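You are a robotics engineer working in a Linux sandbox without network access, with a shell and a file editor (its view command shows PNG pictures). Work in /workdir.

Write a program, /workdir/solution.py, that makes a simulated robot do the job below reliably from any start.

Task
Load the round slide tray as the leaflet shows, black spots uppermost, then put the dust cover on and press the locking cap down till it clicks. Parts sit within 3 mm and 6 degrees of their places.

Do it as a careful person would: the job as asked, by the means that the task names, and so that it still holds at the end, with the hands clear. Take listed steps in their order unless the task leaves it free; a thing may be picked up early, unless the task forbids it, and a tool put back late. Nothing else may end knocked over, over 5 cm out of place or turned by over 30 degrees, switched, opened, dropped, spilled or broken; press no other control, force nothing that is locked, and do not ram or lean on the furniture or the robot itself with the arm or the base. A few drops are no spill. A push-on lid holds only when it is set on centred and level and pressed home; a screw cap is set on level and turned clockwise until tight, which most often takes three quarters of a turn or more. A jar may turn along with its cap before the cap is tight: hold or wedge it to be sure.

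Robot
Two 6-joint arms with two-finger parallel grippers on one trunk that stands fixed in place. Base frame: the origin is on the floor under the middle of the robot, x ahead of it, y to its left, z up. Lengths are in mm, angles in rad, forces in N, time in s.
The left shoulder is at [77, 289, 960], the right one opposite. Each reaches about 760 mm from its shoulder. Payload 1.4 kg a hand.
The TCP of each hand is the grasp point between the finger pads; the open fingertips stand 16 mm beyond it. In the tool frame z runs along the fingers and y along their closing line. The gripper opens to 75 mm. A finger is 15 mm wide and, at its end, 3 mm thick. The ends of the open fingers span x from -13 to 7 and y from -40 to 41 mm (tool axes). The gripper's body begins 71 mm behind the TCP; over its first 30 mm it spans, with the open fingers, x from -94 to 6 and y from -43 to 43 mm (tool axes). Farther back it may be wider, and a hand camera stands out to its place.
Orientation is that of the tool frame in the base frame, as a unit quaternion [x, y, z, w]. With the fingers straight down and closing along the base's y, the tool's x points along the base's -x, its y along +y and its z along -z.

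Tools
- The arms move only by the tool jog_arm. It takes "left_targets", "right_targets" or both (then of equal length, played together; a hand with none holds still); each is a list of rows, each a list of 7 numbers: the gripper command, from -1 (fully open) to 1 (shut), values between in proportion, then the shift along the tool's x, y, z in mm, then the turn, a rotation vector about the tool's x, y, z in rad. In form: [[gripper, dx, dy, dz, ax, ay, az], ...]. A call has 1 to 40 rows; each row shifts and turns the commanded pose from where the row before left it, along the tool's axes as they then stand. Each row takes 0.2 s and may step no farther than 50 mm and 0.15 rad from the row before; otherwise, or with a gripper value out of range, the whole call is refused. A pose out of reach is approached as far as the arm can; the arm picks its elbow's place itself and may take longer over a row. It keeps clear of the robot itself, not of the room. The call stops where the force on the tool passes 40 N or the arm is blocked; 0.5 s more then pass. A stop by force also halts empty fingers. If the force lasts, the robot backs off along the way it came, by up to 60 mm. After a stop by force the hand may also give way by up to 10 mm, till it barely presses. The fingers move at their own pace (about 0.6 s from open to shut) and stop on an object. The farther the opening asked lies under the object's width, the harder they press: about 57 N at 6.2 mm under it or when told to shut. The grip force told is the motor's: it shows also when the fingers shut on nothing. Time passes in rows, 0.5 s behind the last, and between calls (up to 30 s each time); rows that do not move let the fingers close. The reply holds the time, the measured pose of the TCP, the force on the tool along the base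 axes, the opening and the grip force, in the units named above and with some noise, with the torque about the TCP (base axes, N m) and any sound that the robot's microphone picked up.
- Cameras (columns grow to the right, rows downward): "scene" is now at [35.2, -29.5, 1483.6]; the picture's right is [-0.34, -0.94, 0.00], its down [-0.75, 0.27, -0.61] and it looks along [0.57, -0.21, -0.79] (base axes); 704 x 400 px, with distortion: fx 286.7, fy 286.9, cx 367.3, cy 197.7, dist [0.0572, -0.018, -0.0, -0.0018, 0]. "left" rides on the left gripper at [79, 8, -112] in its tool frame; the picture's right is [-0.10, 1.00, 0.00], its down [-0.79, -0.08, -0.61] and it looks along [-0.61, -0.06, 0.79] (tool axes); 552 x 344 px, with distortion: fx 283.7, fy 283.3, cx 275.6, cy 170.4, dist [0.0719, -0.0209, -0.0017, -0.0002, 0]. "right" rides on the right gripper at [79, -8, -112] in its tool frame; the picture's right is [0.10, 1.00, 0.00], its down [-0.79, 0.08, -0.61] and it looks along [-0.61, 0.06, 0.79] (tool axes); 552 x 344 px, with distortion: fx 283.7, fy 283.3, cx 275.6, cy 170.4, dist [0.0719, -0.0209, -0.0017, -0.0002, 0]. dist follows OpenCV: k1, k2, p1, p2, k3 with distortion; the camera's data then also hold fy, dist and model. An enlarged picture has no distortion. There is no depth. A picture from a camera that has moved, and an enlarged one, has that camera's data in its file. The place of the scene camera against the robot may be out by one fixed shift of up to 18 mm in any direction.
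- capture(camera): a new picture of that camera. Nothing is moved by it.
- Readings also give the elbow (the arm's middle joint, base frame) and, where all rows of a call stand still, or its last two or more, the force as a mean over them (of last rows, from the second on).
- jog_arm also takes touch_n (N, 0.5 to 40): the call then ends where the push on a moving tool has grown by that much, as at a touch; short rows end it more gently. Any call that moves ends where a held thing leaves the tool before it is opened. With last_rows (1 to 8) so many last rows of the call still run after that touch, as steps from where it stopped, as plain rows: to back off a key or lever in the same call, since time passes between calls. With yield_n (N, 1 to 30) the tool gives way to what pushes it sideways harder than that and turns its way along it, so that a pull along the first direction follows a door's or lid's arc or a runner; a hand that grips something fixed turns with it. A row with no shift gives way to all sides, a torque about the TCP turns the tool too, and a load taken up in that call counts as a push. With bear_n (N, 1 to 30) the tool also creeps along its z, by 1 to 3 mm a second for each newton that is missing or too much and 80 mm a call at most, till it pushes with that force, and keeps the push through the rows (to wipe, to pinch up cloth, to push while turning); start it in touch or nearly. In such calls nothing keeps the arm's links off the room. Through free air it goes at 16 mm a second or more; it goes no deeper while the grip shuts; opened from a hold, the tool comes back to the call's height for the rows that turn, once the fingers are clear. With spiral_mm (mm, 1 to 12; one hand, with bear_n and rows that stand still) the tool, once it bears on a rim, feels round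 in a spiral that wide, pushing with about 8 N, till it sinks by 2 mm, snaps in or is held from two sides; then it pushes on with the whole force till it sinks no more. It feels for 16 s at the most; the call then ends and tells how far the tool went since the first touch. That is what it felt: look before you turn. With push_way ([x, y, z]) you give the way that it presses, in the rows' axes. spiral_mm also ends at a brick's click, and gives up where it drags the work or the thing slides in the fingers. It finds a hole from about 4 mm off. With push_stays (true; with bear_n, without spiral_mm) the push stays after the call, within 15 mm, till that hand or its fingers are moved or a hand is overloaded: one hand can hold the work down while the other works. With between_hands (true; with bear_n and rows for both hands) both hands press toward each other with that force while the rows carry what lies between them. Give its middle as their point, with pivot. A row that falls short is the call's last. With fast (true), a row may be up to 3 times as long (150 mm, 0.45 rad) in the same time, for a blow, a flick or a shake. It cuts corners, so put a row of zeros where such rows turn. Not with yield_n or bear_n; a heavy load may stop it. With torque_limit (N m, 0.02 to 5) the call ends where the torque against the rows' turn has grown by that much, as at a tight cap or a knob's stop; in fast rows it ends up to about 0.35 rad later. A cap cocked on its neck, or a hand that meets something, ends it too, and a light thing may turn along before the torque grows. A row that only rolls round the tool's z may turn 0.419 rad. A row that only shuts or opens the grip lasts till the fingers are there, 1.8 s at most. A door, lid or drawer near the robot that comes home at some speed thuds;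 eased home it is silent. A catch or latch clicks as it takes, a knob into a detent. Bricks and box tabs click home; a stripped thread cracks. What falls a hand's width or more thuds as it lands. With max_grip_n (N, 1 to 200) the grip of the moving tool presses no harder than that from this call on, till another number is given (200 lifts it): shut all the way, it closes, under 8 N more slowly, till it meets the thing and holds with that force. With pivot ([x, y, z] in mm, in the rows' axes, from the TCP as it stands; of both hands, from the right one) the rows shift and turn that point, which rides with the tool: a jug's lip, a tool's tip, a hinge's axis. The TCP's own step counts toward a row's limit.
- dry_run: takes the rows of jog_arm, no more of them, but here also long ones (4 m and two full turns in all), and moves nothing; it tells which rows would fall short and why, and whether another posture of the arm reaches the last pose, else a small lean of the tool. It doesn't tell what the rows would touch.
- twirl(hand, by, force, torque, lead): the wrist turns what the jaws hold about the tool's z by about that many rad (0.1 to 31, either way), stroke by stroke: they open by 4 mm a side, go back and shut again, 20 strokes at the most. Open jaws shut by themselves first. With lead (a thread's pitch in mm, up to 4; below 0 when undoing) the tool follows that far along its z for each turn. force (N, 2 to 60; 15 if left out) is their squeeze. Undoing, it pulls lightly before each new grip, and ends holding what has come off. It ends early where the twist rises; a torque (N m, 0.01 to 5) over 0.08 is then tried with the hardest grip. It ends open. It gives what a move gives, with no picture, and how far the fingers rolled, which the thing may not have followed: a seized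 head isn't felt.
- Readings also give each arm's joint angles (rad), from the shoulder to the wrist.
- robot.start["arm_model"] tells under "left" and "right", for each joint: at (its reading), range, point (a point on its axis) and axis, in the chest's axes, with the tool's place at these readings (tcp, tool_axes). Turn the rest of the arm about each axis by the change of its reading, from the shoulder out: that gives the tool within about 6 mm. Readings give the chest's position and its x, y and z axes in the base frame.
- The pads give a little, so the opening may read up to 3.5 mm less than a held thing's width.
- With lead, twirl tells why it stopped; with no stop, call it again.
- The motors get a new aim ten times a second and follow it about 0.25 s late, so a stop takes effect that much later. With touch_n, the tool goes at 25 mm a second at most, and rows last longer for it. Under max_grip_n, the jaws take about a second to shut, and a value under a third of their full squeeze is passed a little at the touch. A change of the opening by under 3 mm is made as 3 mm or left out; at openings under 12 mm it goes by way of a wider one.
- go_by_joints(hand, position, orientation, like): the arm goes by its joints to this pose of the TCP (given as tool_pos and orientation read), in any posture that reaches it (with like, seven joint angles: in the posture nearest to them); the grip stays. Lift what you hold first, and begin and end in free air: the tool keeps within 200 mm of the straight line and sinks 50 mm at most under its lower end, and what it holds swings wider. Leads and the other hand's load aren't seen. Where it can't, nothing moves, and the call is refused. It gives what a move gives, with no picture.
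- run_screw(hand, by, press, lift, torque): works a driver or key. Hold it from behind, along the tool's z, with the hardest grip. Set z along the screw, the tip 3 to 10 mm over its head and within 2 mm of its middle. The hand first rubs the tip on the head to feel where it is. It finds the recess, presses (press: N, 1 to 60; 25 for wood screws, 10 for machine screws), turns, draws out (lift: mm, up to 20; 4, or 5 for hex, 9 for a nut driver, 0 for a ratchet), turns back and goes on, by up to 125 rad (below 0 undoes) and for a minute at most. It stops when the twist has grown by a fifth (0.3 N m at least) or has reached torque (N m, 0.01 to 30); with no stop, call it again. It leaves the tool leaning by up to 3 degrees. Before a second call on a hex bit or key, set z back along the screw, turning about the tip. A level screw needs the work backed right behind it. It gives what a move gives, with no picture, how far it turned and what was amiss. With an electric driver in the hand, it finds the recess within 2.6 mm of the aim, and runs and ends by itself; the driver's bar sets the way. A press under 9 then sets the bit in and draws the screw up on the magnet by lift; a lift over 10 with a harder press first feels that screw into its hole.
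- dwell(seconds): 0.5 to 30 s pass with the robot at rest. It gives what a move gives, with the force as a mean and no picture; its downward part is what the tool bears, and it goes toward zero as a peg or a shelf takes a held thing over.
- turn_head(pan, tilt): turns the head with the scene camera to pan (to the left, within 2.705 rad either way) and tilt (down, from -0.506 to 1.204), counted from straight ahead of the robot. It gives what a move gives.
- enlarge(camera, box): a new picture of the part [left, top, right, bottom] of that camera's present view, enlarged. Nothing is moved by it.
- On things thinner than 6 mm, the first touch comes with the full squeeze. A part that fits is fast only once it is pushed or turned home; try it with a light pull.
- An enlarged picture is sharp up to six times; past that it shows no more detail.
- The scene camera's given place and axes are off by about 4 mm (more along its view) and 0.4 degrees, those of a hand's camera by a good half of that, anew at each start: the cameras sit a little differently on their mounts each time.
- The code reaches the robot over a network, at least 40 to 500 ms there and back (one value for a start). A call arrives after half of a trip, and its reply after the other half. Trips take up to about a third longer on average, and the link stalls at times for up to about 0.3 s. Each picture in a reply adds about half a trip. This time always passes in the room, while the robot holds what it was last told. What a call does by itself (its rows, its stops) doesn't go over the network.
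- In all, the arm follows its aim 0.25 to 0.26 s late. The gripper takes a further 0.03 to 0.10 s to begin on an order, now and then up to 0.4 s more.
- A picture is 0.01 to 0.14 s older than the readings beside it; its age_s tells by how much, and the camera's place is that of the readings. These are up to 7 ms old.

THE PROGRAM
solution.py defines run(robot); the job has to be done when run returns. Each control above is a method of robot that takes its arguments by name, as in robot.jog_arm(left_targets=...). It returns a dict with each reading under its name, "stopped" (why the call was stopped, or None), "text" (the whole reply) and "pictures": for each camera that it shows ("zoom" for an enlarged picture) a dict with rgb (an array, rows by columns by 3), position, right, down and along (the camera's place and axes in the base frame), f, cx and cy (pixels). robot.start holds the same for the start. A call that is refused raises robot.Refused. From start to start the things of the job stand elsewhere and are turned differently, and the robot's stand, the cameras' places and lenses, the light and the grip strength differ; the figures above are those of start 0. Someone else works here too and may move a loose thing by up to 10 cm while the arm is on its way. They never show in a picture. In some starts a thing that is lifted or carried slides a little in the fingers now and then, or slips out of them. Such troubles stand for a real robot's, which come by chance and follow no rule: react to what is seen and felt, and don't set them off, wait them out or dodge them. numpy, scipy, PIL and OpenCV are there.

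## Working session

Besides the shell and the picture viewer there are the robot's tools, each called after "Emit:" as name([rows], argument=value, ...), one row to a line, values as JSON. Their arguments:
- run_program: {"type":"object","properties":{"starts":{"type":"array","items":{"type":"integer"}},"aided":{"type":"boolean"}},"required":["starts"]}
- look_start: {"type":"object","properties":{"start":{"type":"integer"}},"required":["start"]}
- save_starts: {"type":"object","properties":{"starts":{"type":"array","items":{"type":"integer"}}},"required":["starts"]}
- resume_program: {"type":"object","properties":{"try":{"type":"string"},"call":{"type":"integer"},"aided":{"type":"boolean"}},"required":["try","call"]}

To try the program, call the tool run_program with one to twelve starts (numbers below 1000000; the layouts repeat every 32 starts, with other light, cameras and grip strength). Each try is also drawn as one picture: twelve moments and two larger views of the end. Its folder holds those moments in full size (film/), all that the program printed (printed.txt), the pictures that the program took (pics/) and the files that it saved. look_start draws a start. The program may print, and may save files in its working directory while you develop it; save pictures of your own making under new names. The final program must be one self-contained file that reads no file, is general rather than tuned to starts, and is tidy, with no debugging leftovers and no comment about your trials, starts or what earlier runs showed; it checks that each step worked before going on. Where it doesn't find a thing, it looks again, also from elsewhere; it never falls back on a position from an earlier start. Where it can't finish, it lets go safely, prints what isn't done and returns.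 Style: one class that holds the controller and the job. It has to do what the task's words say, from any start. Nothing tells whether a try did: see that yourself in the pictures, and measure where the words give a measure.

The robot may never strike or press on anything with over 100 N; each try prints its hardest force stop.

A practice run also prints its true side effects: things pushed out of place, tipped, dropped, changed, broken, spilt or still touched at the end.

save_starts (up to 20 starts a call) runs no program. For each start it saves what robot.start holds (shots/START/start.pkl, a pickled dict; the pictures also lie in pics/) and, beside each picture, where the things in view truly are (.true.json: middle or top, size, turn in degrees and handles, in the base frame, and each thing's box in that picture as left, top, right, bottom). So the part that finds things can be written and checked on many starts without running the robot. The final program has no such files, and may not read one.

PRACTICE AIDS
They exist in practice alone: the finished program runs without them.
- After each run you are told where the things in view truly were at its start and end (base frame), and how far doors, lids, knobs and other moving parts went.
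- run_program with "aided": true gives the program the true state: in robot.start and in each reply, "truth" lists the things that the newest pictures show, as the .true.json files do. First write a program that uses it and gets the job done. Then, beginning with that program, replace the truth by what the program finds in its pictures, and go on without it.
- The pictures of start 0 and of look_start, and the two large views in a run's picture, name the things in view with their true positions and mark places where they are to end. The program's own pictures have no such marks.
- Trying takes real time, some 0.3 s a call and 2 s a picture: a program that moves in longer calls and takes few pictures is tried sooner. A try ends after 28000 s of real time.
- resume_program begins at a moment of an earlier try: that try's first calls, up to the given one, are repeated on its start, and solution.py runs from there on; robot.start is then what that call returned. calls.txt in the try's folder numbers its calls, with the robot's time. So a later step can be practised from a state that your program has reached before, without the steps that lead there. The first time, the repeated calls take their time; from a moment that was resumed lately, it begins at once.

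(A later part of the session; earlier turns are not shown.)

```bash
cd /workdir/dev && sed -n 331,630p p4_ctrl.py
```

```text
    def seek(self, thing, view, centre, half):
        """Look for a thing in its place on another; else search a square of the table and check close-ups.

        Gives the thing's place by that camera's own data, or None.
        """
        base = self.carrier.get(thing, "table")
        if base != "table":
            close = self.close_up(view, apply(self.place(base), corners(base)), 40)
            if self.measure(close, base) and self.measure(close, thing):
                return self.spot(thing)
        if thing in ORDER:
            return None
        covered = thing == "tray" and self.carrier.get("cover") == "tray"
        parts, yaws = pattern("covered tray" if covered else thing, self.racked)
        if thing == "tray" and thing in self.carrier:
            yaws = [heading(self.place(thing)[:3, 0])]
        taken = [self.spot(name) for name in ("tray", "cover") if self.carrier.get(name) == "table" and name != thing]
        for guess in search(view, parts, yaws, centre, half, 5):
            if any(np.linalg.norm((guess[:3, 3] - spot)[:2]) < TRAY_R for spot in taken):
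                continue
            close = self.close_up(view, apply(guess, corners(thing)), 70)
            for pose in search(close, parts, yaws, guess[:3, 3], 50, 3, 2.0):
                for yaw in (0, 10, -10) if thing == "tray" else (0,):
                    saved = copy.deepcopy((self.state, self.doubt, self.rest, self.carrier, self.freedom, self.astray))
                    self.put(thing, "table", pose @ upright(0 * Z, yaw * DEG), ON_TABLE, 0.3)
                    if self.measure(close, thing) and (thing != "rack" or self.sort_rack(close)):
                        self.note_ground(thing)
                        return apply(close.read @ inverse(close.pose), self.spot(thing))
                    self.state, self.doubt, self.rest, self.carrier, self.freedom, self.astray = saved
                    close.pose = self.eye(close, self.state)
        return None

    def note_ground(self, thing):
        """Note where a thing was found; the table round it and from there to the robot counts as free."""
        pose = self.place(thing)
        front = math.copysign(150, inverse(pose)[0, 3]) * X
        points = [berth(i)[:3, 3] + shift for i in (0, 7) for shift in (0, front)] if thing == "rack" else [0 * Z]
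        self.ground = np.maximum(self.ground, (apply(pose, points) @ COMPASS.T).max(0) + 100)
        self.home[thing] = pose[:3, 3]

    def outline_table(self):
        """Note how far the table surely reaches: the hull of the things on it and of the wood that adjoins them."""
        self.take(self.robot.turn_head(pan=0.0, tilt=1.0))
        view = self.picture("scene")
        grid = np.stack(np.meshgrid(np.arange(0, 1100, 5), np.arange(-800, 800, 5), [TABLE]), -1)[:, :, 0]
        wood = np.uint8(sample(layer(view, "wood"), project(view, grid)) > 0.78)
        patches = cv2.connectedComponents(cv2.morphologyEx(wood, cv2.MORPH_OPEN, np.ones((3, 3))))[1]
        points, patches = grid[patches > 0], patches[patches > 0]
        points = [points[np.isin(patches, patches[self.room(points) < 20])]]
        points += [self.spot(thing) + 0.8 * corners(thing)[-1, 0] * COMPASS for thing in self.home]
        self.table = cv2.convexHull(np.float32(np.vstack(points)[:, :2]))

    def to_brink(self, point):
        """How far a point lies inside the table's outline."""
        return cv2.pointPolygonTest(self.table, point[:2].tolist(), True)

    def sort_rack(self, view):
        """Tell the slides in the rack apart, or check those that are known."""
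        rack = self.place("rack")
        if "any" not in self.racked.values():
            return all(slide_shows(view, rack @ berth(i), colour) > 0.45 for i, colour in self.racked.items())
        table = np.array([[slide_shows(view, rack @ berth(i), colour) for colour in ORDER] for i in range(8)])
        slots, colours = linear_sum_assignment(-table)
        if table[slots, colours].min() < 0.55:
            return False
        for i, k in zip(slots, colours):
            self.put(ORDER[k], "rack", rack @ berth(i), IN_SLOT, 0.4)
        return True

    def find(self, thing):
        """Find a thing with the scene camera, first near where it was, or failing that with the hands' cameras."""
        self.trace("find", thing)
        squares = [(np.r_[self.spot(thing)[:2], TABLE], 200)] if thing in self.carrier else []
        squares += [] if thing in ORDER else [(np.array([450, 0, TABLE]), 640)]
        self.park()
        for (centre, half), (pan, tilt) in itertools.product(squares, ((0.0, 1.0), (-0.5, 1.1), (0.5, 1.1))):
            self.take(self.robot.turn_head(pan=pan, tilt=tilt))
            spot = self.seek(thing, self.picture("scene"), centre, half)
            if spot is not None:
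                return spot
        centre, half = squares[0]
        for hand in HANDS:
            foot = self.arms[hand].points[0]
            for point in (centre, np.r_[foot[:2] + [380, 0], TABLE], np.r_[foot[:2] * [1, 1.4] + [160, 0], TABLE]):
                pose = self.viewpoint(hand, point, 400)
                if pose is not None:
                    self.reach(hand, pose)
                    spot = self.seek(thing, self.picture(hand), centre, half)
                    if spot is not None:
                        return spot
            self.park(hand)
        raise RuntimeError(f"the {name_of(thing)} was not found")

    def inspect(self, hand, thing, swing=0.0, tilt=20 * DEG, distance=260):
        """Take a hand's camera to a thing on the table, if it can get a view of it, and check it."""
        for more in (0, 70, 140):
            pose = self.viewpoint(hand, self.spot(thing) + Z * 20, distance + more, swing, tilt)
            if pose is not None:
                self.reach(hand, pose)
                return self.check(hand, thing)

    # ------------------------------------------------------------ choosing poses

    def command(self, hand, pose, guess=None):
        """The pose to read and the joint angles at which the tool truly has this pose; no angles if out of reach."""
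        joints = solve_joints(self.arms[hand], pose, guess)
        if joints is None:
            return inverse(self.correction(hand, self.joints(hand), self.state)) @ pose, None
        read = inverse(self.correction(hand, joints, self.state)) @ pose
        return read, solve_joints(self.arms[hand], read, joints)

    def pressing(self, hand, pose, force):
        """The pose to aim at so that the tool, held up in a pose near its present one, pushes down with this force.

        The wrist is so soft that an aim which merely lies lower pushes along the fingers instead.
        """
        arm, joints = self.arms[hand], self.joints(hand)
        tool, slope = forward(arm, joints)
        return pose @ inverse(tool) @ forward(arm, joints - force * slope[2] / STIFFNESS)[0]

    def room(self, points, but=None):
        """How far each of these points is from the things on the table and on the tray."""
        things = [thing for thing, carrier in self.carrier.items()
                  if carrier in ("table", "tray") and but not in (thing, carrier)]
        return np.min([distance_to(thing, apply(inverse(self.place(thing)), points)) for thing in things]
                      + [np.full(len(points), np.inf)], axis=0)

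    def reachable(self, hand, *poses, slack=0.1, bend=0.55, low=False, but=None):
        """Whether the arm has these poses clear of everything, with this slack in its joints and bend in its elbow.

        A low pose may have the hand's camera just over the table. Under the height of the leaflets,
        which lean away from the parts, the hand has to stay over the free ground.
        """
        for pose in poses:
            balls, radii = apply(pose, HAND_BALLS[:, :3]), HAND_BALLS[:, 3]
            heights = balls[:, 2] - TABLE
            to_edge = (self.ground - balls @ COMPASS.T).min(1)
            to_leaflets = np.maximum(to_edge + 0.25 * heights, balls[:, 2] - LEAFLET_TOP)
            to_plate = np.linalg.norm(from_plate(balls), axis=1)
            to_rest = np.min([heights + 15 * low, self.room(balls, but), to_plate], axis=0)
            if (to_leaflets < radii).any() or (to_rest - radii)[2:].min() < 6:
                return False
        return all(self.in_range(hand, pose, slack, bend) for pose in poses)

    def in_range(self, hand, pose, slack, bend):
        """Whether the joints allow a pose, and the robot's own guard against touching itself does."""
        arm, (read, joints) = self.arms[hand], self.command(hand, pose)
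        if joints is None or joints[2] < bend:
            return False
        if np.minimum(joints - arm.limits[:, 0], arm.limits[:, 1] - joints).min() < slack:
            return False
        balls = apply(read, HAND_BALLS[:, :3])
        to_foot = np.linalg.norm((balls - arm.points[0])[:, :2], axis=1) - 50 - HAND_BALLS[:, 3]
        to_plate = np.linalg.norm(from_plate(apply(read, HAND_SKIN)), axis=1)
        return min(to_foot.min(), to_plate.min()) >= self.margin + 50 * slack

    def bearing(self, hand, point):
        return heading(point - self.arms[hand].points[0])

    def distance(self, hand, thing):
        return np.linalg.norm((self.spot(thing) - self.arms[hand].points[0])[:2])

    def nearest(self, thing):
        return sorted(HANDS, key=lambda hand: self.distance(hand, thing))

    def viewpoint(self, hand, point, distance, swing=0.0, tilt=20 * DEG, apart_from=None):
        """A pose within reach whose camera has this point in the clear part of its picture, or None."""
        mount = self.mounts[hand]
        target = apply(mount, unit(np.array([0, -0.3, 1])) * distance)
        ways = [(a, b) for a in np.arange(-90, 91, 15) * DEG for b in np.arange(-30, 51, 10) * DEG]
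        for other_swing, other_tilt in sorted(ways, key=lambda way: abs(way[0] - swing) + 1.2 * abs(way[1] - tilt)):
            rotation = pointing(self.bearing(hand, point) + other_swing, other_tilt)
            pose = frame(point - rotation @ target, rotation)
            if pose[2, 3] > TABLE + 95 and (apart_from is None or hand_gap(pose, apart_from) > 110):
                if self.reachable(hand, pose):
                    return pose
        return None

    # ------------------------------------------------------------ moving

    def jog(self, hand, poses, rest=2, **options):
        """Play commanded poses as rows; breaks off the step if the arm stops or falls short, or a load is lost."""
        rows, before, short = [], self.read[hand], 0.0
        for pose in poses + [None] * rest:
            start = self.aim[hand]
            pose = start if pose is None else pose
            step = step_of(inverse(start) @ pose)
            count = int(max(np.linalg.norm(step[:3]) / 48, np.linalg.norm(step[3:]) / 0.145)) + 1
            for share in np.arange(1, count + 1) / count:
                stop = between(start, pose, share)
                rows.append([np.clip(1 - self.jaws[hand] / 37.5, -1, 1), *step_of(inverse(self.aim[hand]) @ stop)])
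                self.aim[hand] = stop
        for first in range(0, len(rows), 40):
            targets = {hand + "_targets": np.round(rows[first:first + 40], 6).tolist()}
            self.take(self.robot.jog_arm(**targets, **options))
            if self.now["stopped"] or "out of reach" in self.now["text"]:
                self.trace("stopped", self.now["stopped"])
                short = apart(self.aim[hand], self.read[hand])
                self.aim[hand], self.lead[hand] = self.read[hand], np.zeros(6)
                break
        self.forget_play(hand, before)
        for side in HANDS:
            load = self.held(side)
            if load and self.now[side + "_width"] < (0.8 if load in ORDER else 10):
                self.lose(load)
                raise InterruptedError(f"the {name_of(load)} slipped out of the {side} hand")
        if self.now["stopped"]:
            raise InterruptedError(f"the {hand} arm was stopped: {self.now['stopped']}")
        guarded = "robot's body" in self.now["text"]
        if poses and (short > 20 or guarded):
            self.margin += 4 * guarded
            raise InterruptedError(f"the {hand} arm fell short")

    def move(self, hand, *poses, pace=12.0, **options):
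        """Take the tool in straight lines through these true poses."""
        way, last, lead = [], self.aim[hand], self.lead[hand]
        for pose in poses:
            goal = frame(lead[:3]) @ self.command(hand, pose, self.joints(hand))[0] @ frame(rotation=turn(lead[3:]))
            way += [between(last, goal, share) for share in eased(int(apart(last, goal) / pace) + 1)]
            last = goal
        self.jog(hand, way, **options)

    def reach(self, hand, pose, pace=32.0):
        """Cross the table to a true pose: up, over by the joints' way, and down."""
        arm, here = self.arms[hand], self.place(hand)
        stops = [pose]
        if np.linalg.norm((pose - here)[:2, 3]) > 40:
            first, last = (raised(end, max(0, CROSSING - end[2, 3])) for end in (here, pose))
            middle = between(first, last, 0.5)
            stops = [stop for stop in (first, middle, last) if self.reachable(hand, stop, slack=0.03, bend=0.4)] + stops
        joints = [solve_joints(arm, self.aim[hand], self.joints(hand))]
        joints += [self.command(hand, stop)[1] for stop in stops]
        if joints[-1] is None:
            raise InterruptedError(f"a pose is out of the {hand} arm's reach")
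        joints = np.array([self.joints(hand) if angles is None else angles for angles in joints])
        lengths = [apart(forward(arm, a)[0], forward(arm, b)[0], 330) + 0.01 for a, b in zip(joints, joints[1:])]
        marks = np.r_[0, np.cumsum(np.maximum(lengths, 250 * np.abs(np.diff(joints, axis=0)).max(1)))]
        way = [forward(arm, [np.interp(share * marks[-1], marks, column) for column in joints.T])[0]
               for share in eased(int(marks[-1] / pace) + 1)]
        self.lead[hand] = np.zeros(6)
        self.jog(hand, way, rest=3)
        self.trace("lag", apart(self.aim[hand], self.read[hand]))
        if 7 < apart(self.aim[hand], self.read[hand]) < 60:
            self.realign(hand)
        if apart(self.aim[hand], self.read[hand]) > 35:
            self.aim[hand] = self.read[hand]
            raise InterruptedError(f"the {hand} arm did not arrive")

    def realign(self, hand):
        """Command the aim outright: rows are relative, and a stop or a shortfall moves the pose they start from."""
        aim = self.aim[hand]
        with contextlib.suppress(self.robot.Refused):
            self.take(self.robot.go_by_joints(
                hand=hand, position=aim[:3, 3].tolist(), like=list(self.now[hand + "_joint angles"]),
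                orientation=Rotation.from_matrix(aim[:3, :3]).as_quat().tolist()))
        self.trace("realigned", hand, apart(self.aim[hand], self.read[hand]))

    def settle(self, hand, pose, within, gaps=(14, 6), point=PINCH, back=Z, twist=0.022):
        """Bring a point of the tool to where the pose has it, within (across, closing line, height).

        The tool trails its command by the joints' friction, which stays alike while they keep their
        direction; so it halts at these gaps before the pose to learn how far the command must lead.
        """
        across = unit(np.cross(pose[:3, 1], Z))
        axes = np.array([across, np.cross(Z, across), Z])
        for gap in (*gaps, 0):
            goal = frame(back * gap) @ pose
            for _ in range(4):
                self.move(hand, goal, rest=1)
                tool = self.place(hand)
                miss = axes @ (apply(goal, point) - apply(tool, point))
                lean = turn_of(tool[:3, :3].T @ goal[:3, :3])
                self.trace("settle", gap, miss, lean)
                if not gap and np.all(np.abs(miss) <= within) and np.linalg.norm(lean) < twist:
                    return
                mend = np.clip(miss, -8, 8) * (1 if gap else np.abs(miss) > np.array(within) * 0.6)
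                shift = mend @ axes - tool[:3, :3] @ np.cross(lean, point)
                self.lead[hand] = self.lead[hand] + 0.75 * np.r_[shift, lean]
                if gap and np.linalg.norm(miss[:2]) < 7:
                    break

    def grip(self, hand, width, force=200):
        self.jaws[hand] = width
        self.jog(hand, [], rest=1, max_grip_n=force)
        return self.now[hand + "_width"]

    def park(self, *hands):
        """Take hands (by default both) up and aside, out of the scene camera's way."""
        for hand in hands or HANDS:
            azimuth = (50 if hand == "left" else -50) * DEG
            foot = self.arms[hand].points[0] * [1, 1, 0]
            pose = frame(foot + 230 * radial(np.array(azimuth)) + Z * (TABLE + 330), pointing(azimuth, 30 * DEG))
            if np.linalg.norm(self.spot(hand) - pose[:3, 3]) > 25:
                self.reach(hand, pose)
```

```bash
cd /workdir/dev && sed -n 1,300p p5_job.py
```

```text
    def withdraw(self):
        """Get clear after a mishap: a low hand opens unless it has a load, rises, and comes in if it is far out."""
        for hand in HANDS:
            if self.spot(hand)[2] < TABLE + 135:
                if not self.held(hand):
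                    self.grip(hand, min(self.now[hand + "_width"] + 10, 75))
                pose = raised(self.place(hand), 65)
                inward = 50 if self.command(hand, pose)[1] is None else 0
                self.move(hand, frame(-inward * radial(np.array(self.bearing(hand, pose[:3, 3])))) @ pose)

    # ------------------------------------------------------------ holding things

    def close_on(self, hand, thing, grasp, width, within):
        """Go along the fingers to a grasp and shut them; breaks off unless they meet about this width."""
        self.settle(hand, grasp, within, (22, 8), back=-grasp[:3, 2])
        arrived = np.linalg.norm(apply(self.place(hand), PINCH) - apply(grasp, PINCH)) < max(within) + 3.5
        for opening in (width - 9, 0) if width > 20 else (0,):  # so that a miss hardly shifts a wide thing
            read = self.grip(hand, opening) if arrived else 0.0
            self.trace("gripped", thing, read)
            if not max(width - 5, 0.8) < read < 1.1 * width + 2.5:
                self.astray.add(thing if self.carrier[thing] == "table" else self.carrier[thing])
                raise InterruptedError(f"the {hand} hand missed the {name_of(thing)}")

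    def carrying(self, thing, pose):
        """The pose of the tool that brings a held thing to this pose."""
        return pose @ inverse(self.place(thing)) @ self.place(self.carrier[thing])

    def bring(self, thing, pose, within, gaps, point):
        """Lower a held thing till this point of it is within tolerances of where the pose has it."""
        goal = self.carrying(thing, pose)
        self.settle(self.carrier[thing], goal, within, gaps, apply(inverse(goal) @ pose, point))

    def watch(self, hand, *things):
        """Measure things with the free hand's camera, as nearly along the working hand's closing line as it can."""
        other, point = OTHER[hand], self.spot(things[-1])
        swing = np.clip(wrap(2 * (heading(self.place(hand)[:3, 1]) - self.bearing(other, point))) / 2, -0.6, 0.6)
        for distance in (400, 470, 540):
            pose = self.viewpoint(other, point, distance, swing, 25 * DEG, self.place(hand))
            if pose is not None:
                crowded = hand_gap(self.place(other), self.place(hand)) < 85
                if crowded or np.linalg.norm(self.spot(other) - pose[:3, 3]) > 45:
                    self.reach(other, pose)
                self.look(other, *things)
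                return
        self.trace("no watcher")

    def lead_in(self, thing, base, target, mouth, point, within):
        """Carry a held thing over its target pose on a base, and lower it there.

        At the height mouth over the target, this point of the thing is about to enter its slot or
        meet the pin. A thing that rests on the bevel there is pressed straight down. One that is held
        up is lifted and aimed again: against the way it slid, or else to and fro along its x.
        """
        hand, shift = self.carrier[thing], np.zeros(2)

        def over(height, shift=(0, 0)):
            return self.place(base) @ target @ frame([*shift, height])

        def miss(height):
            return apply(inverse(over(height)) @ self.place(thing), point) - point

        self.reach(hand, self.carrying(thing, over(mouth + 60)))
        self.check(hand, base, thing)
        for attempt in range(8):
            if attempt % 2 == 0:
                self.bring(thing, over(mouth + 16), (9, 9, 9), (12,), point)
                self.watch(hand, base, thing)
                self.check(hand, base, thing)
            self.bring(thing, over(mouth + 5, shift), (*within, 4.0), (5,), point)
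            for depth, force in ((13, 0), (4, 3), (4, 5.5)):
                self.move(hand, self.pressing(hand, self.carrying(thing, over(mouth - depth, shift)), force), pace=5)
                self.trace("entered", int(force) or depth, shift, miss(mouth - 13))
                if not -6 < miss(mouth)[2] < -1.3:
                    break
            if miss(mouth)[2] < -6:
                self.bring(thing, over(-0.5), (3, 3, 1.5 if thing in ORDER else 4), (), point)
                self.check(hand, base)
                self.trace("down", miss(0))
                if np.all(np.abs(miss(0)) < (7, 5, 20 if thing == "cover" else 9)):
                    return
                raise InterruptedError(f"the {name_of(thing)} did not go into its place")
            slid = miss(mouth)[:2] - shift
            shift = np.clip(shift / 2 - 0.4 * slid, -1.5, 1.5)
            if np.linalg.norm(slid) < 2:
                shift[0] = (-1) ** (attempt + 1) * min(1.2 + 0.4 * attempt, 3)
            self.move(hand, self.carrying(thing, over(mouth + 25)))
        raise InterruptedError(f"the {name_of(thing)} is held up over its place")

    def release(self, thing, base, target):
        """Let go of a thing and back off; breaks off the step unless a camera then sees it there."""
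        hand, things = self.carrier[thing], [thing] if base == "table" else [base, thing]
        self.stand(thing, base, target)
        self.grip(hand, 13 if thing in ORDER else WIDTHS[thing] + 26)
        self.move(hand, backed(self.place(hand), 55))
        self.look(hand, *things)
        self.watch(hand, *things)
        self.trace("released", thing, step_of(inverse(self.place(base) @ target) @ self.place(thing)) * [1, 1, 1, 57, 57, 57])
        if thing in self.astray:
            self.astray.update(things)
            raise InterruptedError(f"the {name_of(thing)} is not seen in its place")

    def put_back(self, hand):
        """Return what a hand holds, if anything, to where it was taken from."""
        thing = self.held(hand)
        if thing is None:
            return
        base, target = self.origin[thing]
        if thing in ORDER:
            if (self.place(base) @ target)[:3, 1] @ self.place(thing)[:3, 1] < 0:
                target = target @ upright(0 * Z, math.pi)
            mouth = RIM_TOP - SLOT_FLOOR if base == "tray" else RACK_TOP - RACK_FLOOR
            self.lead_in(thing, base, target, mouth, -Z * SLIDE / 2, (1.0, 0.7))
        else:
            self.reach(hand, self.carrying(thing, raised(self.place(base) @ target, 65)))
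            self.bring(thing, self.place(base) @ target, (4, 4, 2), (20,), 0 * Z)
        self.release(thing, base, target)

    # ------------------------------------------------------------ sliding things about

    def handle(self, thing):
        """What a thing is held by: a covered tray by its cover."""
        return "cover" if self.carrier["cover"] == thing else thing

    def free(self, thing, ways):
        """Those of these ways along which a thing can be slid without meeting another or nearing the table's brink."""
        spot, radius = self.spot(thing), corners(thing)[-1, 0]
        gap, brink = radius + (30 if thing == "cap" else 12), min(self.to_brink(spot), 22 + radius / 3)
        return [way for way in ways
                if self.room(spot + np.outer([0.6, 1], way), thing).min() > gap and self.to_brink(spot + way) > brink]

    def ways_in(self, hand, thing):
        """Ways that take a thing nearer to an arm, the best first."""
        return [-length * radial(np.array(self.bearing(hand, self.spot(thing)) + swing * DEG))
                for length in (110, 80, 50) for swing in (0, 15, -15, 30, -30, 45, -45)]

    def plan_draw(self, thing, ways):
        """A hand, its flat grasp on a thing, and the first of these ways that is free; or None."""
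        handle, ways = self.handle(thing), self.free(thing, ways)
        grips = itertools.product(self.nearest(thing), FLAT_GRIPS[handle], (0, 15, -15, 30, -30)) if ways else ()
        for hand, (tilt, hold, short, bend), swing in grips:
            azimuth = self.bearing(hand, self.spot(thing)) + swing * DEG
            grasp = taking(self.spot(handle) - short * radial(np.array(azimuth)) + Z * hold, azimuth, tilt * DEG)
            if self.reachable(hand, grasp, backed(grasp, 70), bend=bend, low=True):
                for way in ways:
                    if self.reachable(hand, frame(way + 4 * Z) @ grasp, low=True, but=thing):
                        return hand, grasp, way
        return None

    def draw(self, thing, ways, hand):
        """Slide a thing over the table along one of these ways, if after a close look this hand can."""
        handle = self.handle(thing)
        self.park(OTHER[hand])
        self.grip(hand, WIDTHS[handle] + 26)
        self.inspect(hand, thing, 0, 40 * DEG)
        plan = self.plan_draw(thing, ways)
        if plan and plan[0] == hand:
            grasp, way = plan[1:]
            self.trace("drag", hand, thing, math.acos(-grasp[2, 2]) / DEG, apply(grasp, PINCH) - self.spot(handle), self.distance(hand, thing), way)
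            self.reach(hand, backed(grasp, 70))
            self.close_on(hand, handle, grasp, WIDTHS[handle], (3, 2, 2))
            self.astray.add(thing)
            pull = gone = 0 * way
            for _ in range(2):
                pull = pull + way - gone
                self.move(hand, frame(pull + 4 * Z) @ grasp, pace=6)
                gone = (self.spot(hand) - grasp[:3, 3]) * [1, 1, 0]
                self.trace("gone", gone, self.now[hand + "_wrist_force"])
            self.move(hand, frame(gone) @ grasp)
            self.grip(hand, WIDTHS[handle] + 26)
            self.move(hand, frame(gone + 60 * Z) @ grasp)
            self.find(thing)

    def helpful_draws(self, plan):
        """Short ways, over the free ground, by which to slide a thing so that a plan can be made."""
        things = [thing for thing in ("tray", "cap", "cover") if self.carrier[thing] == "table"]
        for length, thing, side in itertools.product((35, 65), things, COMPASS[::2]):
            way, bounds = length * side, self.ground + 10 - corners(thing)[-1, 0]
            draw = np.all(COMPASS @ (self.spot(thing) + way) < bounds) and self.plan_draw(thing, [way])
            rest, self.rest[thing] = self.rest[thing], frame(way) @ self.rest[thing]
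            helps = draw and plan()
            self.rest[thing] = rest
            if helps:
                yield thing, [way], draw[0]

    def make_way(self, plan):
        """What a plan gives, if need be after the tray, the cap or the cover has been slid aside; or None."""
        for _ in range(3):
            found = plan()
            draw = None if found else next(self.helpful_draws(plan), None)
            if draw is None:
                return found
            self.draw(*draw)
        return plan()

    def draw_near(self, thing):
        """While a thing on the table lies at the end of the reach, slide it nearer."""
        for attempt in range(5):
            hand = self.nearest(thing)[0]
            beyond = self.distance(hand, thing) - FAR
            if self.carrier[thing] != "table" or beyond < (15 if attempt else 0):
                return
            if thing == "cover" and beyond > 45 and attempt < 3 and self.draw_in(hand):
                continue
            ways = self.ways_in(hand, thing)
            plan = self.make_way(lambda: self.plan_draw(thing, ways))
            if not plan:
                return
            self.draw(thing, ways, plan[0])

    # ------------------------------------------------------------ the tray

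    def survey(self):
        """Learn the arms' errors from views of the tray, which must stay put meanwhile, and find all parts."""
        self.forget()
        before = self.find("tray")
        for hand in HANDS:
            for swing, tilt in ((0, 15), (40, 20), (-40, 30)):
                self.inspect(hand, "tray", swing * DEG, tilt * DEG)
            self.park(hand)
        if np.linalg.norm(self.find("tray") - before) > 8:
            raise InterruptedError("the tray was moved")
        for thing in ("rack", "cover", "cap"):
            self.find(thing)
        self.outline_table()

    def pin_arc(self, hand, stroke, tilt):
        """The poses of a tool that turns the tray by its pin."""
        point, swings = self.spot("tray") + Z * HOLDS["tray"], np.linspace(-stroke / 2, stroke / 2, 9)
        return [taking(point, self.bearing(hand, point) + swing, tilt) for swing in swings]

    def plan_turn(self, angle):
        """The hand, stroke and tilt for as much of this turn as an arm can make with a well bent elbow."""
        for most, bend in ((1.7, 1.0), (1.1, 1.0), (0.6, 1.0), (0.6, 0.7)):
            for tilt in np.arange(15, 66, 10) * DEG:
                for hand in self.nearest("tray"):
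                    poses = self.pin_arc(hand, np.clip(angle, -most, most), tilt)
                    if self.reachable(hand, *poses[::2], backed(poses[0], 80), backed(poses[-1], 60), bend=bend):
                        return hand, np.clip(angle, -most, most), tilt
        raise RuntimeError("no arm can turn the tray")

    def turn_tray(self, angle):
        """Lift the tray a little by its pin and turn it on its place, by as much of this angle as one stroke allows."""
        hand, stroke, tilt = self.plan_turn(angle)
        self.trace("turn", hand, stroke / DEG, tilt / DEG)
        self.park(OTHER[hand])
        self.grip(hand, 40)
        self.reach(hand, backed(self.pin_arc(hand, stroke, tilt)[0], 80))
        self.check(hand, "tray")
        poses = self.pin_arc(hand, stroke, tilt)
        self.close_on(hand, "tray", poses[0], WIDTHS["tray"], (2, 2, 2.5))
        before, lead = self.place(hand), self.lead[hand]
        last = frame(np.clip(self.home["tray"] - self.spot("tray"), -15, 15)) @ poses[-1]
        self.astray.add("tray")
        self.lead[hand] = lead + np.r_[7 * radial(np.array(self.bearing(hand, before[:3, 3]))) + 15 * Z, 0, 0, 0]
        self.settle(hand, raised(poses[0], 5), (4, 4, 2.5), (), twist=0.1)
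        heave = self.lead[hand] - lead
        self.move(hand, *(raised(pose, 5) for pose in poses[1:]), pace=30)
        self.settle(hand, raised(last, 5), (3, 3, 4), (), twist=0.1)
        self.trace("rise", apply(self.place(hand), PINCH) - apply(before, PINCH))
        self.move(hand, raised(last, -4), pace=6)
        self.lead[hand] = self.lead[hand] - heave
        self.move(hand, last)
        self.trace("rise", apply(self.place(hand), PINCH) - apply(before, PINCH))
        self.put("tray", "table", self.place(hand) @ inverse(before) @ self.place("tray"), ON_TABLE, 0.4)
        self.astray.discard("tray")
        self.grip(hand, 40)
        self.move(hand, backed(self.place(hand), 60))
        self.inspect(hand, "tray", stroke / 2)

    # ------------------------------------------------------------ the slides

    def facings(self, hand, tilt, bend):
        """The swings, from the line of the arm, at which it can set a slide into the tray."""
        tray, swings = self.spot("tray"), []
        for swing in np.arange(-40, 41, 10) * DEG:
            azimuth = self.bearing(hand, tray) + swing
            pose = taking(apply(upright(tray, azimuth + math.pi) @ seat(0), SLIDE_HOLD), azimuth, tilt)
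            if self.reachable(hand, pose, raised(pose, 90), bend=bend):
                swings.append(swing)
        return swings

    def slide_grasp(self, hand, slide, tilt):
        """The tool's pose at a slide that stands with this pose, pointing along it and away from the arm."""
        bearing = self.bearing(hand, slide[:3, 3])
        return taking(apply(slide, SLIDE_HOLD), bearing + wrap(2 * (heading(slide[:3, 0]) - bearing)) / 2, tilt)

    def can_pinch(self, hand, slide, tilt, bend):
        grasp = self.slide_grasp(hand, slide, tilt)
        return self.reachable(hand, grasp, backed(grasp, 55), raised(grasp, 70), bend=bend)

    def turn_for(self, hand, slot, swings):
        """By how much the tray must be turned for this slot to face the hand at one of these swings."""
        swing = wrap(heading((self.place("tray") @ seat(slot))[:3, 0]) - self.bearing(hand, self.spot("tray")))
        return 0.0 if np.abs(np.array(swings) - swing).min() < 0.09 else wrap(swings[-1 - (len(swings) > 2)] - swing)

    def plan_slide(self, slot, slide):
        """How best to load a slide that has this pose: the hand, its tilt, the turn the tray needs first, no relay."""
        ways = []
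        for bend, least, steepest in ((0.8, 4, 55), (0.55, 3, 60), (0.45, 1, 65)):
            for hand, tilt in itertools.product(HANDS, np.arange(10, steepest + 1, 5) * DEG):
```

```bash
cd /workdir/dev && sed -n 301,590p p5_job.py
```

```text
                swings = self.facings(hand, tilt, bend) if self.can_pinch(hand, slide, tilt, bend) else []
                if len(swings) >= least:
                    angle = self.turn_for(hand, slot, swings)
                    askew = abs(wrap(2 * (heading(slide[:3, 0]) - self.bearing(hand, slide[:3, 3])))) / 2
                    cost = abs(tilt - 25 * DEG) + 0.3 * askew - 0.04 * len(swings) + 0.15 * bool(angle)
                    ways.append((cost, hand, tilt, angle, None))
            if ways:
                return min(ways)[1:]
        return None

    def plan_relay(self, slot):
        """How to move a slide to a free slot of the rack, to be loaded from there: hand, tilt, no turn, that slot."""
        for index in sorted(set(range(8)) - set(self.racked), key=lambda index: abs(index - 3.5)):
            slides = self.place(ORDER[slot]), self.place("rack") @ berth(index)
            for tilt, hand in itertools.product(np.r_[25:66:5, 20:-21:-5] * DEG, HANDS):
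                if all(self.can_pinch(hand, slide, tilt, 0.45) for slide in slides):
                    if self.plan_slide(slot, slides[1]):
                        return hand, tilt, 0.0, index
                    break
        return None

    def pick_slide(self, hand, colour, tilt):
        """Pinch a standing slide near its top and lift it out."""
        base = self.carrier[colour]
        self.park(OTHER[hand])
        self.grip(hand, 24 if base == "rack" else 14)
        self.reach(hand, backed(self.slide_grasp(hand, self.place(colour), tilt), 55))
        self.check(hand, base, colour)
        grasp = self.slide_grasp(hand, self.place(colour), tilt)
        self.close_on(hand, colour, grasp, SLIDE_THICK, (2.0, 1.0, 2.0))
        self.check(hand, base)
        tool = self.place(hand)
        local = inverse(tool) @ self.place(colour)
        if np.linalg.norm(apply(local, SLIDE_HOLD) - PINCH) > 9:
            raise InterruptedError(f"the {hand} hand is not where the {colour} slide is")
        up = unit(local[:3, 2] * [1, 0, 1])
        self.origin[colour] = base, self.rest[colour]
        pinched = frame(local[:3, 3] * [1, 0, 1], np.c_[np.cross(Y, up), Y, up])
        self.put(colour, hand, tool @ pinched, IN_PINCH, 0.3, SLIDE_HOLD)
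        self.move(hand, raised(grasp, 25), raised(grasp, 70))

    def insert_slide(self, slot):
        """Lower the held slide into its slot, a little toward the outer wall; put it back if the slot faces away."""
        colour = ORDER[slot]
        hand, goal = self.carrier[colour], self.carrying(colour, self.place("tray") @ seat(slot))
        swing = wrap(heading(goal[:3, 1]) - math.pi / 2 - self.bearing(hand, self.spot("tray")))
        if abs(swing) > 55 * DEG or not all(self.in_range(hand, raised(goal, rise), 0.03, 0.35) for rise in (0, 90)):
            return self.put_back(hand)
        self.lead_in(colour, "tray", seat(slot) @ frame(-0.4 * X), RIM_TOP - SLOT_FLOOR, -Z * SLIDE / 2, (1.0, 0.7))
        self.release(colour, "tray", seat(slot))

    def seated(self, slot):
        if slot not in self.loaded or ORDER[slot] in self.astray:
            return False
        miss = inverse(self.place("tray") @ seat(slot)) @ self.place(ORDER[slot])
        return np.linalg.norm(miss[:3, 3]) < 2.5 and miss[2, 2] > math.cos(5 * DEG)

    def load(self, slot):
        """Do what this slot's slide needs next, until it is seen to sit in it."""
        colour = ORDER[slot]
        for _ in range(12):
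            if self.seated(slot):
                return
            if self.carrier[colour] in HANDS:
                self.insert_slide(slot)
                continue
            self.draw_near("tray")
            plan = self.make_way(lambda: self.plan_slide(slot, self.place(colour)) or self.plan_relay(slot))
            if not plan:
                raise RuntimeError(f"no arm can take the {colour} slide to the tray")
            hand, tilt, angle, relay = plan
            self.trace("plan", colour, hand, tilt / DEG, angle / DEG, relay)
            if angle:
                self.turn_tray(angle)
                continue
            self.pick_slide(hand, colour, tilt)
            if relay is not None:
                self.origin[colour] = "rack", berth(relay)
                self.put_back(hand)
        raise RuntimeError(f"the {colour} slide could not be seated")

    # ------------------------------------------------------------ the cover and the cap

    def round_grasp(self, hand, thing, spot, tilt, bend, opening=0.0):
        """The least swung pose at which the tool can hold a round thing that stands at this spot, or None."""
        point = spot + Z * HOLDS[thing]
        for swing in sorted(np.arange(-90, 91, 15) * DEG, key=abs):
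            pose = taking(point, self.bearing(hand, point) + swing, tilt)
            fingers = apply(pose, [(x, side * (opening / 2 + 6), 8) for x in (0, -20) for side in (1, -1)])
            if (not opening or self.room(fingers, thing).min() > 10) and self.reachable(
                    hand, pose, backed(pose, 50), raised(pose, 70), bend=bend):
                return pose
        return None

    def plan_round(self, thing):
        """The hand and tilt that best suit taking a round thing to the pin, or None."""
        for bend in (0.8, 0.55):
            for tilt in sorted(np.arange(-45, 56, 5) * DEG, key=lambda tilt: abs(tilt - 16 * DEG)):
                for hand in self.nearest(thing):
                    if max(self.distance(hand, thing), self.distance(hand, "tray")) < 760 and all(
                            self.round_grasp(hand, thing, spot, tilt, bend, opening) is not None for spot, opening in
                            ((self.spot(thing), WIDTHS[thing] + 20), (self.spot("tray") + Z * ON_TRAY[thing], 0))):
                        return hand, tilt
        return None

    def way_out(self, thing, spot, gap):
        """The shortest level way that takes a round thing this far from the robot's plate, best over free ground."""
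        ways, radius = np.vstack([length * COMPASS for length in range(0, 200, 10)]), corners(thing)[-1, 0]
        ways = ways[np.linalg.norm(from_plate(spot + ways)[:, :2], axis=1) > gap]
        free = np.minimum(self.room(spot + ways, thing) - 5, (self.ground - (spot + ways) @ COMPASS.T).min(1))
        return ways[np.argmin(np.linalg.norm(ways, axis=1) + 3 * np.maximum(radius - free, 0) * ways.any(1))]

    def rub(self, hand, pose, way):
        """From this pose just over the cover, bear on its top with the shut fingertips and drag it this way."""
        self.park(OTHER[hand])
        self.grip(hand, 0)
        self.reach(hand, raised(pose, 50))
        self.check(hand, "cover")
        self.settle(hand, pose, (3, 3, 2), (12,))
        self.astray.add("cover")
        pressed = self.pressing(hand, raised(pose, -5), 6.5)
        self.move(hand, pressed, frame(way) @ pressed, frame(way) @ pose, pace=9)
        self.move(hand, raised(self.place(hand), 70))
        self.find("cover")

    def plan_rub(self, hand):
        """The pose and the way by which a hand, rolled on its side for a better hold, drags the cover in; or None."""
        ways = self.free("cover", self.ways_in(hand, "cover"))
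        for way, tilt, roll in itertools.product(ways, (52, 60, 68), (-90, 90)):
            point = self.spot("cover") + 64 * unit(way) + Z * (COVER_TOP + 8)
            pose = taking(point, self.bearing(hand, point), tilt * DEG) @ upright(0 * Z, roll * DEG)
            if self.to_brink(point + way) > 15 and self.reachable(
                    hand, pose, raised(pose, 50), frame(way) @ pose, bend=0.7, but="cover"):
                return pose, way
        return None

    def draw_in(self, hand):
        """Drag the cover nearer with a fingertip, as its knob is beyond a sure grip; tells whether that was tried."""
        self.park(OTHER[hand])
        self.inspect(hand, "cover", 0, 40 * DEG)
        plan = self.make_way(lambda: self.plan_rub(hand))
        if plan:
            self.trace("draw in", hand, self.distance(hand, "cover"), math.acos(-plan[0][2, 2]) / DEG, plan[1])
            self.rub(hand, *plan)
        return bool(plan)

    def draw_out(self):
        """While the cover's knob is too near the robot's plate, slide the cover out with the fingertips on its top."""
        for _ in range(4):
            hand, spot = self.nearest("cover")[0], self.spot("cover")
            if self.carrier["cover"] != "table" or np.linalg.norm(from_plate(spot)[:2]) > 42:
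                return
            way = self.way_out("cover", spot, 58)
            sides = COMPASS[np.argsort(-COMPASS @ way)]
            poses = (self.round_grasp(hand, "cover", spot + 75 * side, 0.0, 0.55) for side in sides)
            pose = next((pose for pose in poses if pose is not None), None)
            if pose is None:
                return
            self.trace("draw out", hand, way)
            self.rub(hand, pose, way + 20 * unit(way))

    def pick_round(self, hand, thing, tilt):
        """Grip the cover by its knob or the cap by its sides, and lift it clear of the robot."""
        hold, width = HOLDS[thing], WIDTHS[thing]
        self.park(OTHER[hand])
        self.grip(hand, width + 20)
        azimuth = heading(self.round_grasp(hand, thing, self.spot(thing), tilt, 0.55, width + 20)[:3, 1]) - math.pi / 2
        self.inspect(hand, thing, wrap(azimuth - self.bearing(hand, self.spot(thing))), tilt, 230)
        grasp = taking(self.spot(thing) + Z * hold, azimuth, tilt)
        if not self.reachable(hand, grasp, slack=0.05, bend=0.45):
            raise InterruptedError(f"the {thing} must be taken in another way")
        self.reach(hand, backed(grasp, 50))
        self.check(hand, thing)
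        grasp = taking(self.spot(thing) + Z * hold, azimuth, tilt)
        self.close_on(hand, thing, grasp, width, (1.5, 1.5, 1.5))
        pose = self.place(thing)
        pose = pose @ upright(0 * Z, azimuth - heading(pose[:3, 0]))
        self.origin[thing] = self.carrier[thing], inverse(self.place(self.carrier[thing])) @ pose
        aside = apply(inverse(self.place(hand)), apply(pose, Z * hold))[1]
        self.put(thing, hand, frame(-aside * self.place(hand)[:3, 1]) @ pose, IN_GRIP, 0.4, Z * hold)
        way = self.way_out(thing, pose[:3, 3], corners(thing)[-1, 0] + 15)
        if way.any():
            self.settle(hand, raised(grasp, 25), (5, 5, 3), (), twist=0.1)
            self.move(hand, frame(way) @ raised(grasp, 25), pace=8)
        self.move(hand, frame(way) @ raised(grasp, 65))

    def set_on_pin(self, thing, mouth):
        """Take the cover or the cap, unless it is in a hand already, and lower it over the pin; gives its target."""
        if self.carrier[thing] not in HANDS:
            self.draw_near("tray")
            self.draw_near(thing)
            plan = self.make_way(lambda: self.plan_round(thing))
            if not plan:
                raise RuntimeError(f"no arm can take the {thing} to the tray")
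            self.trace("plan", thing, plan[0], plan[1] / DEG)
            self.pick_round(plan[0], thing, plan[1])
        hand, spot = self.carrier[thing], self.spot("tray") + Z * ON_TRAY[thing]
        tool = self.place(hand)
        tilt = math.atan2(-tool[2, 0], -tool[2, 2])
        goal = self.round_grasp(hand, thing, spot, tilt, 0.4)
        if goal is None:
            self.put_back(hand)
            raise InterruptedError(f"the {hand} arm can't take the {thing} to the tray")
        yaw = heading(self.place(thing)[:3, 0]) + heading(goal[:3, 1]) - heading(tool[:3, 1])
        target = inverse(self.place("tray")) @ upright(spot, yaw)
        self.lead_in(thing, "tray", target, mouth - ON_TRAY[thing], Z * 10, (1.0, 1.0))
        return target

    def on_tray(self, thing):
        """Whether the cover or the cap is seen to sit level, centred and right down on the tray."""
        if self.carrier.get(thing) != "tray" or thing in self.astray:
            return False
        pose = inverse(self.place("tray")) @ self.place(thing)
        return np.linalg.norm(pose[:3, 3] - Z * ON_TRAY[thing]) < 4.5 and pose[2, 2] > math.cos(4 * DEG)

    def fit_cover(self):
        if not self.on_tray("cover"):
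            self.draw_out()
            self.release("cover", "tray", self.set_on_pin("cover", PIN_TOP - 16))
        if not self.on_tray("cover"):
            raise InterruptedError("the cover does not sit right")

    def lock_cap(self):
        """Set the cap on the pin and press it ever harder, until it clicks."""
        if self.clicked and self.carrier["cap"] == "tray":
            return
        self.clicked = False
        target = self.set_on_pin("cap", PIN_TOP)
        hand = self.carrier["cap"]
        for depth in range(12, 61, 12):
            if self.clicked or self.now[hand + "_wrist_force"][2] > 25:
                break
            self.move(hand, self.carrying("cap", raised(self.place("tray") @ target, -depth)))
            self.trace("press", depth, self.now[hand + "_wrist_force"], self.spot("cap") - apply(self.place("tray"), target[:3, 3]))
        self.move(hand, raised(self.place(hand), 2))
        self.release("cap", "tray", target)
        if not self.clicked:
            raise InterruptedError("the cap did not click")

    # ------------------------------------------------------------ the job

    def persist(self, step, *details):
        """Do a step; after a mishap get clear, find what has gone astray and go on from there."""
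        for attempt in range(8):
            try:
                if attempt:
                    self.withdraw()
                for thing in [thing for thing in THINGS if thing in self.astray and step != self.survey]:
                    self.find(thing)
                return step(*details)
            except InterruptedError as mishap:
                self.trace("MISHAP", mishap)
                print(f"Mishap: {mishap}.")
        raise RuntimeError("too many mishaps")

    def let_go(self):
        """Leave off safely: put back what is held, as far as that works, and take the hands away."""
        for hand in HANDS:
            try:
                self.astray.clear()
                self.persist(self.put_back, hand)
                self.withdraw()
                self.park(hand)
            except (RuntimeError, InterruptedError, self.robot.Refused) as trouble:
                print(f"The {hand} hand could not get clear: {trouble}.")

    def undone(self):
        steps = [f"loading the {colour} slide" for slot, colour in enumerate(ORDER) if not self.seated(slot)]
        steps += [] if self.on_tray("cover") else ["putting the cover on"]
        return steps + ([] if self.clicked and self.on_tray("cap") else ["locking the cap"])

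    def work(self):
        try:
            self.persist(self.survey)
            for slot in range(len(ORDER)):
                self.persist(self.load, slot)
            self.persist(self.fit_cover)
            self.persist(self.lock_cap)
        except (RuntimeError, self.robot.Refused) as trouble:
            self.trace("MISHAP", "GAVE UP", trouble)
            print(f"Gave up: {trouble}.")
        undone = self.undone()
        self.let_go()
        print("Not done: " + ", ".join(undone) + "." if undone else "The tray is loaded, covered and locked.")


def run(robot):
    SlideTrayJob(robot).work()
```

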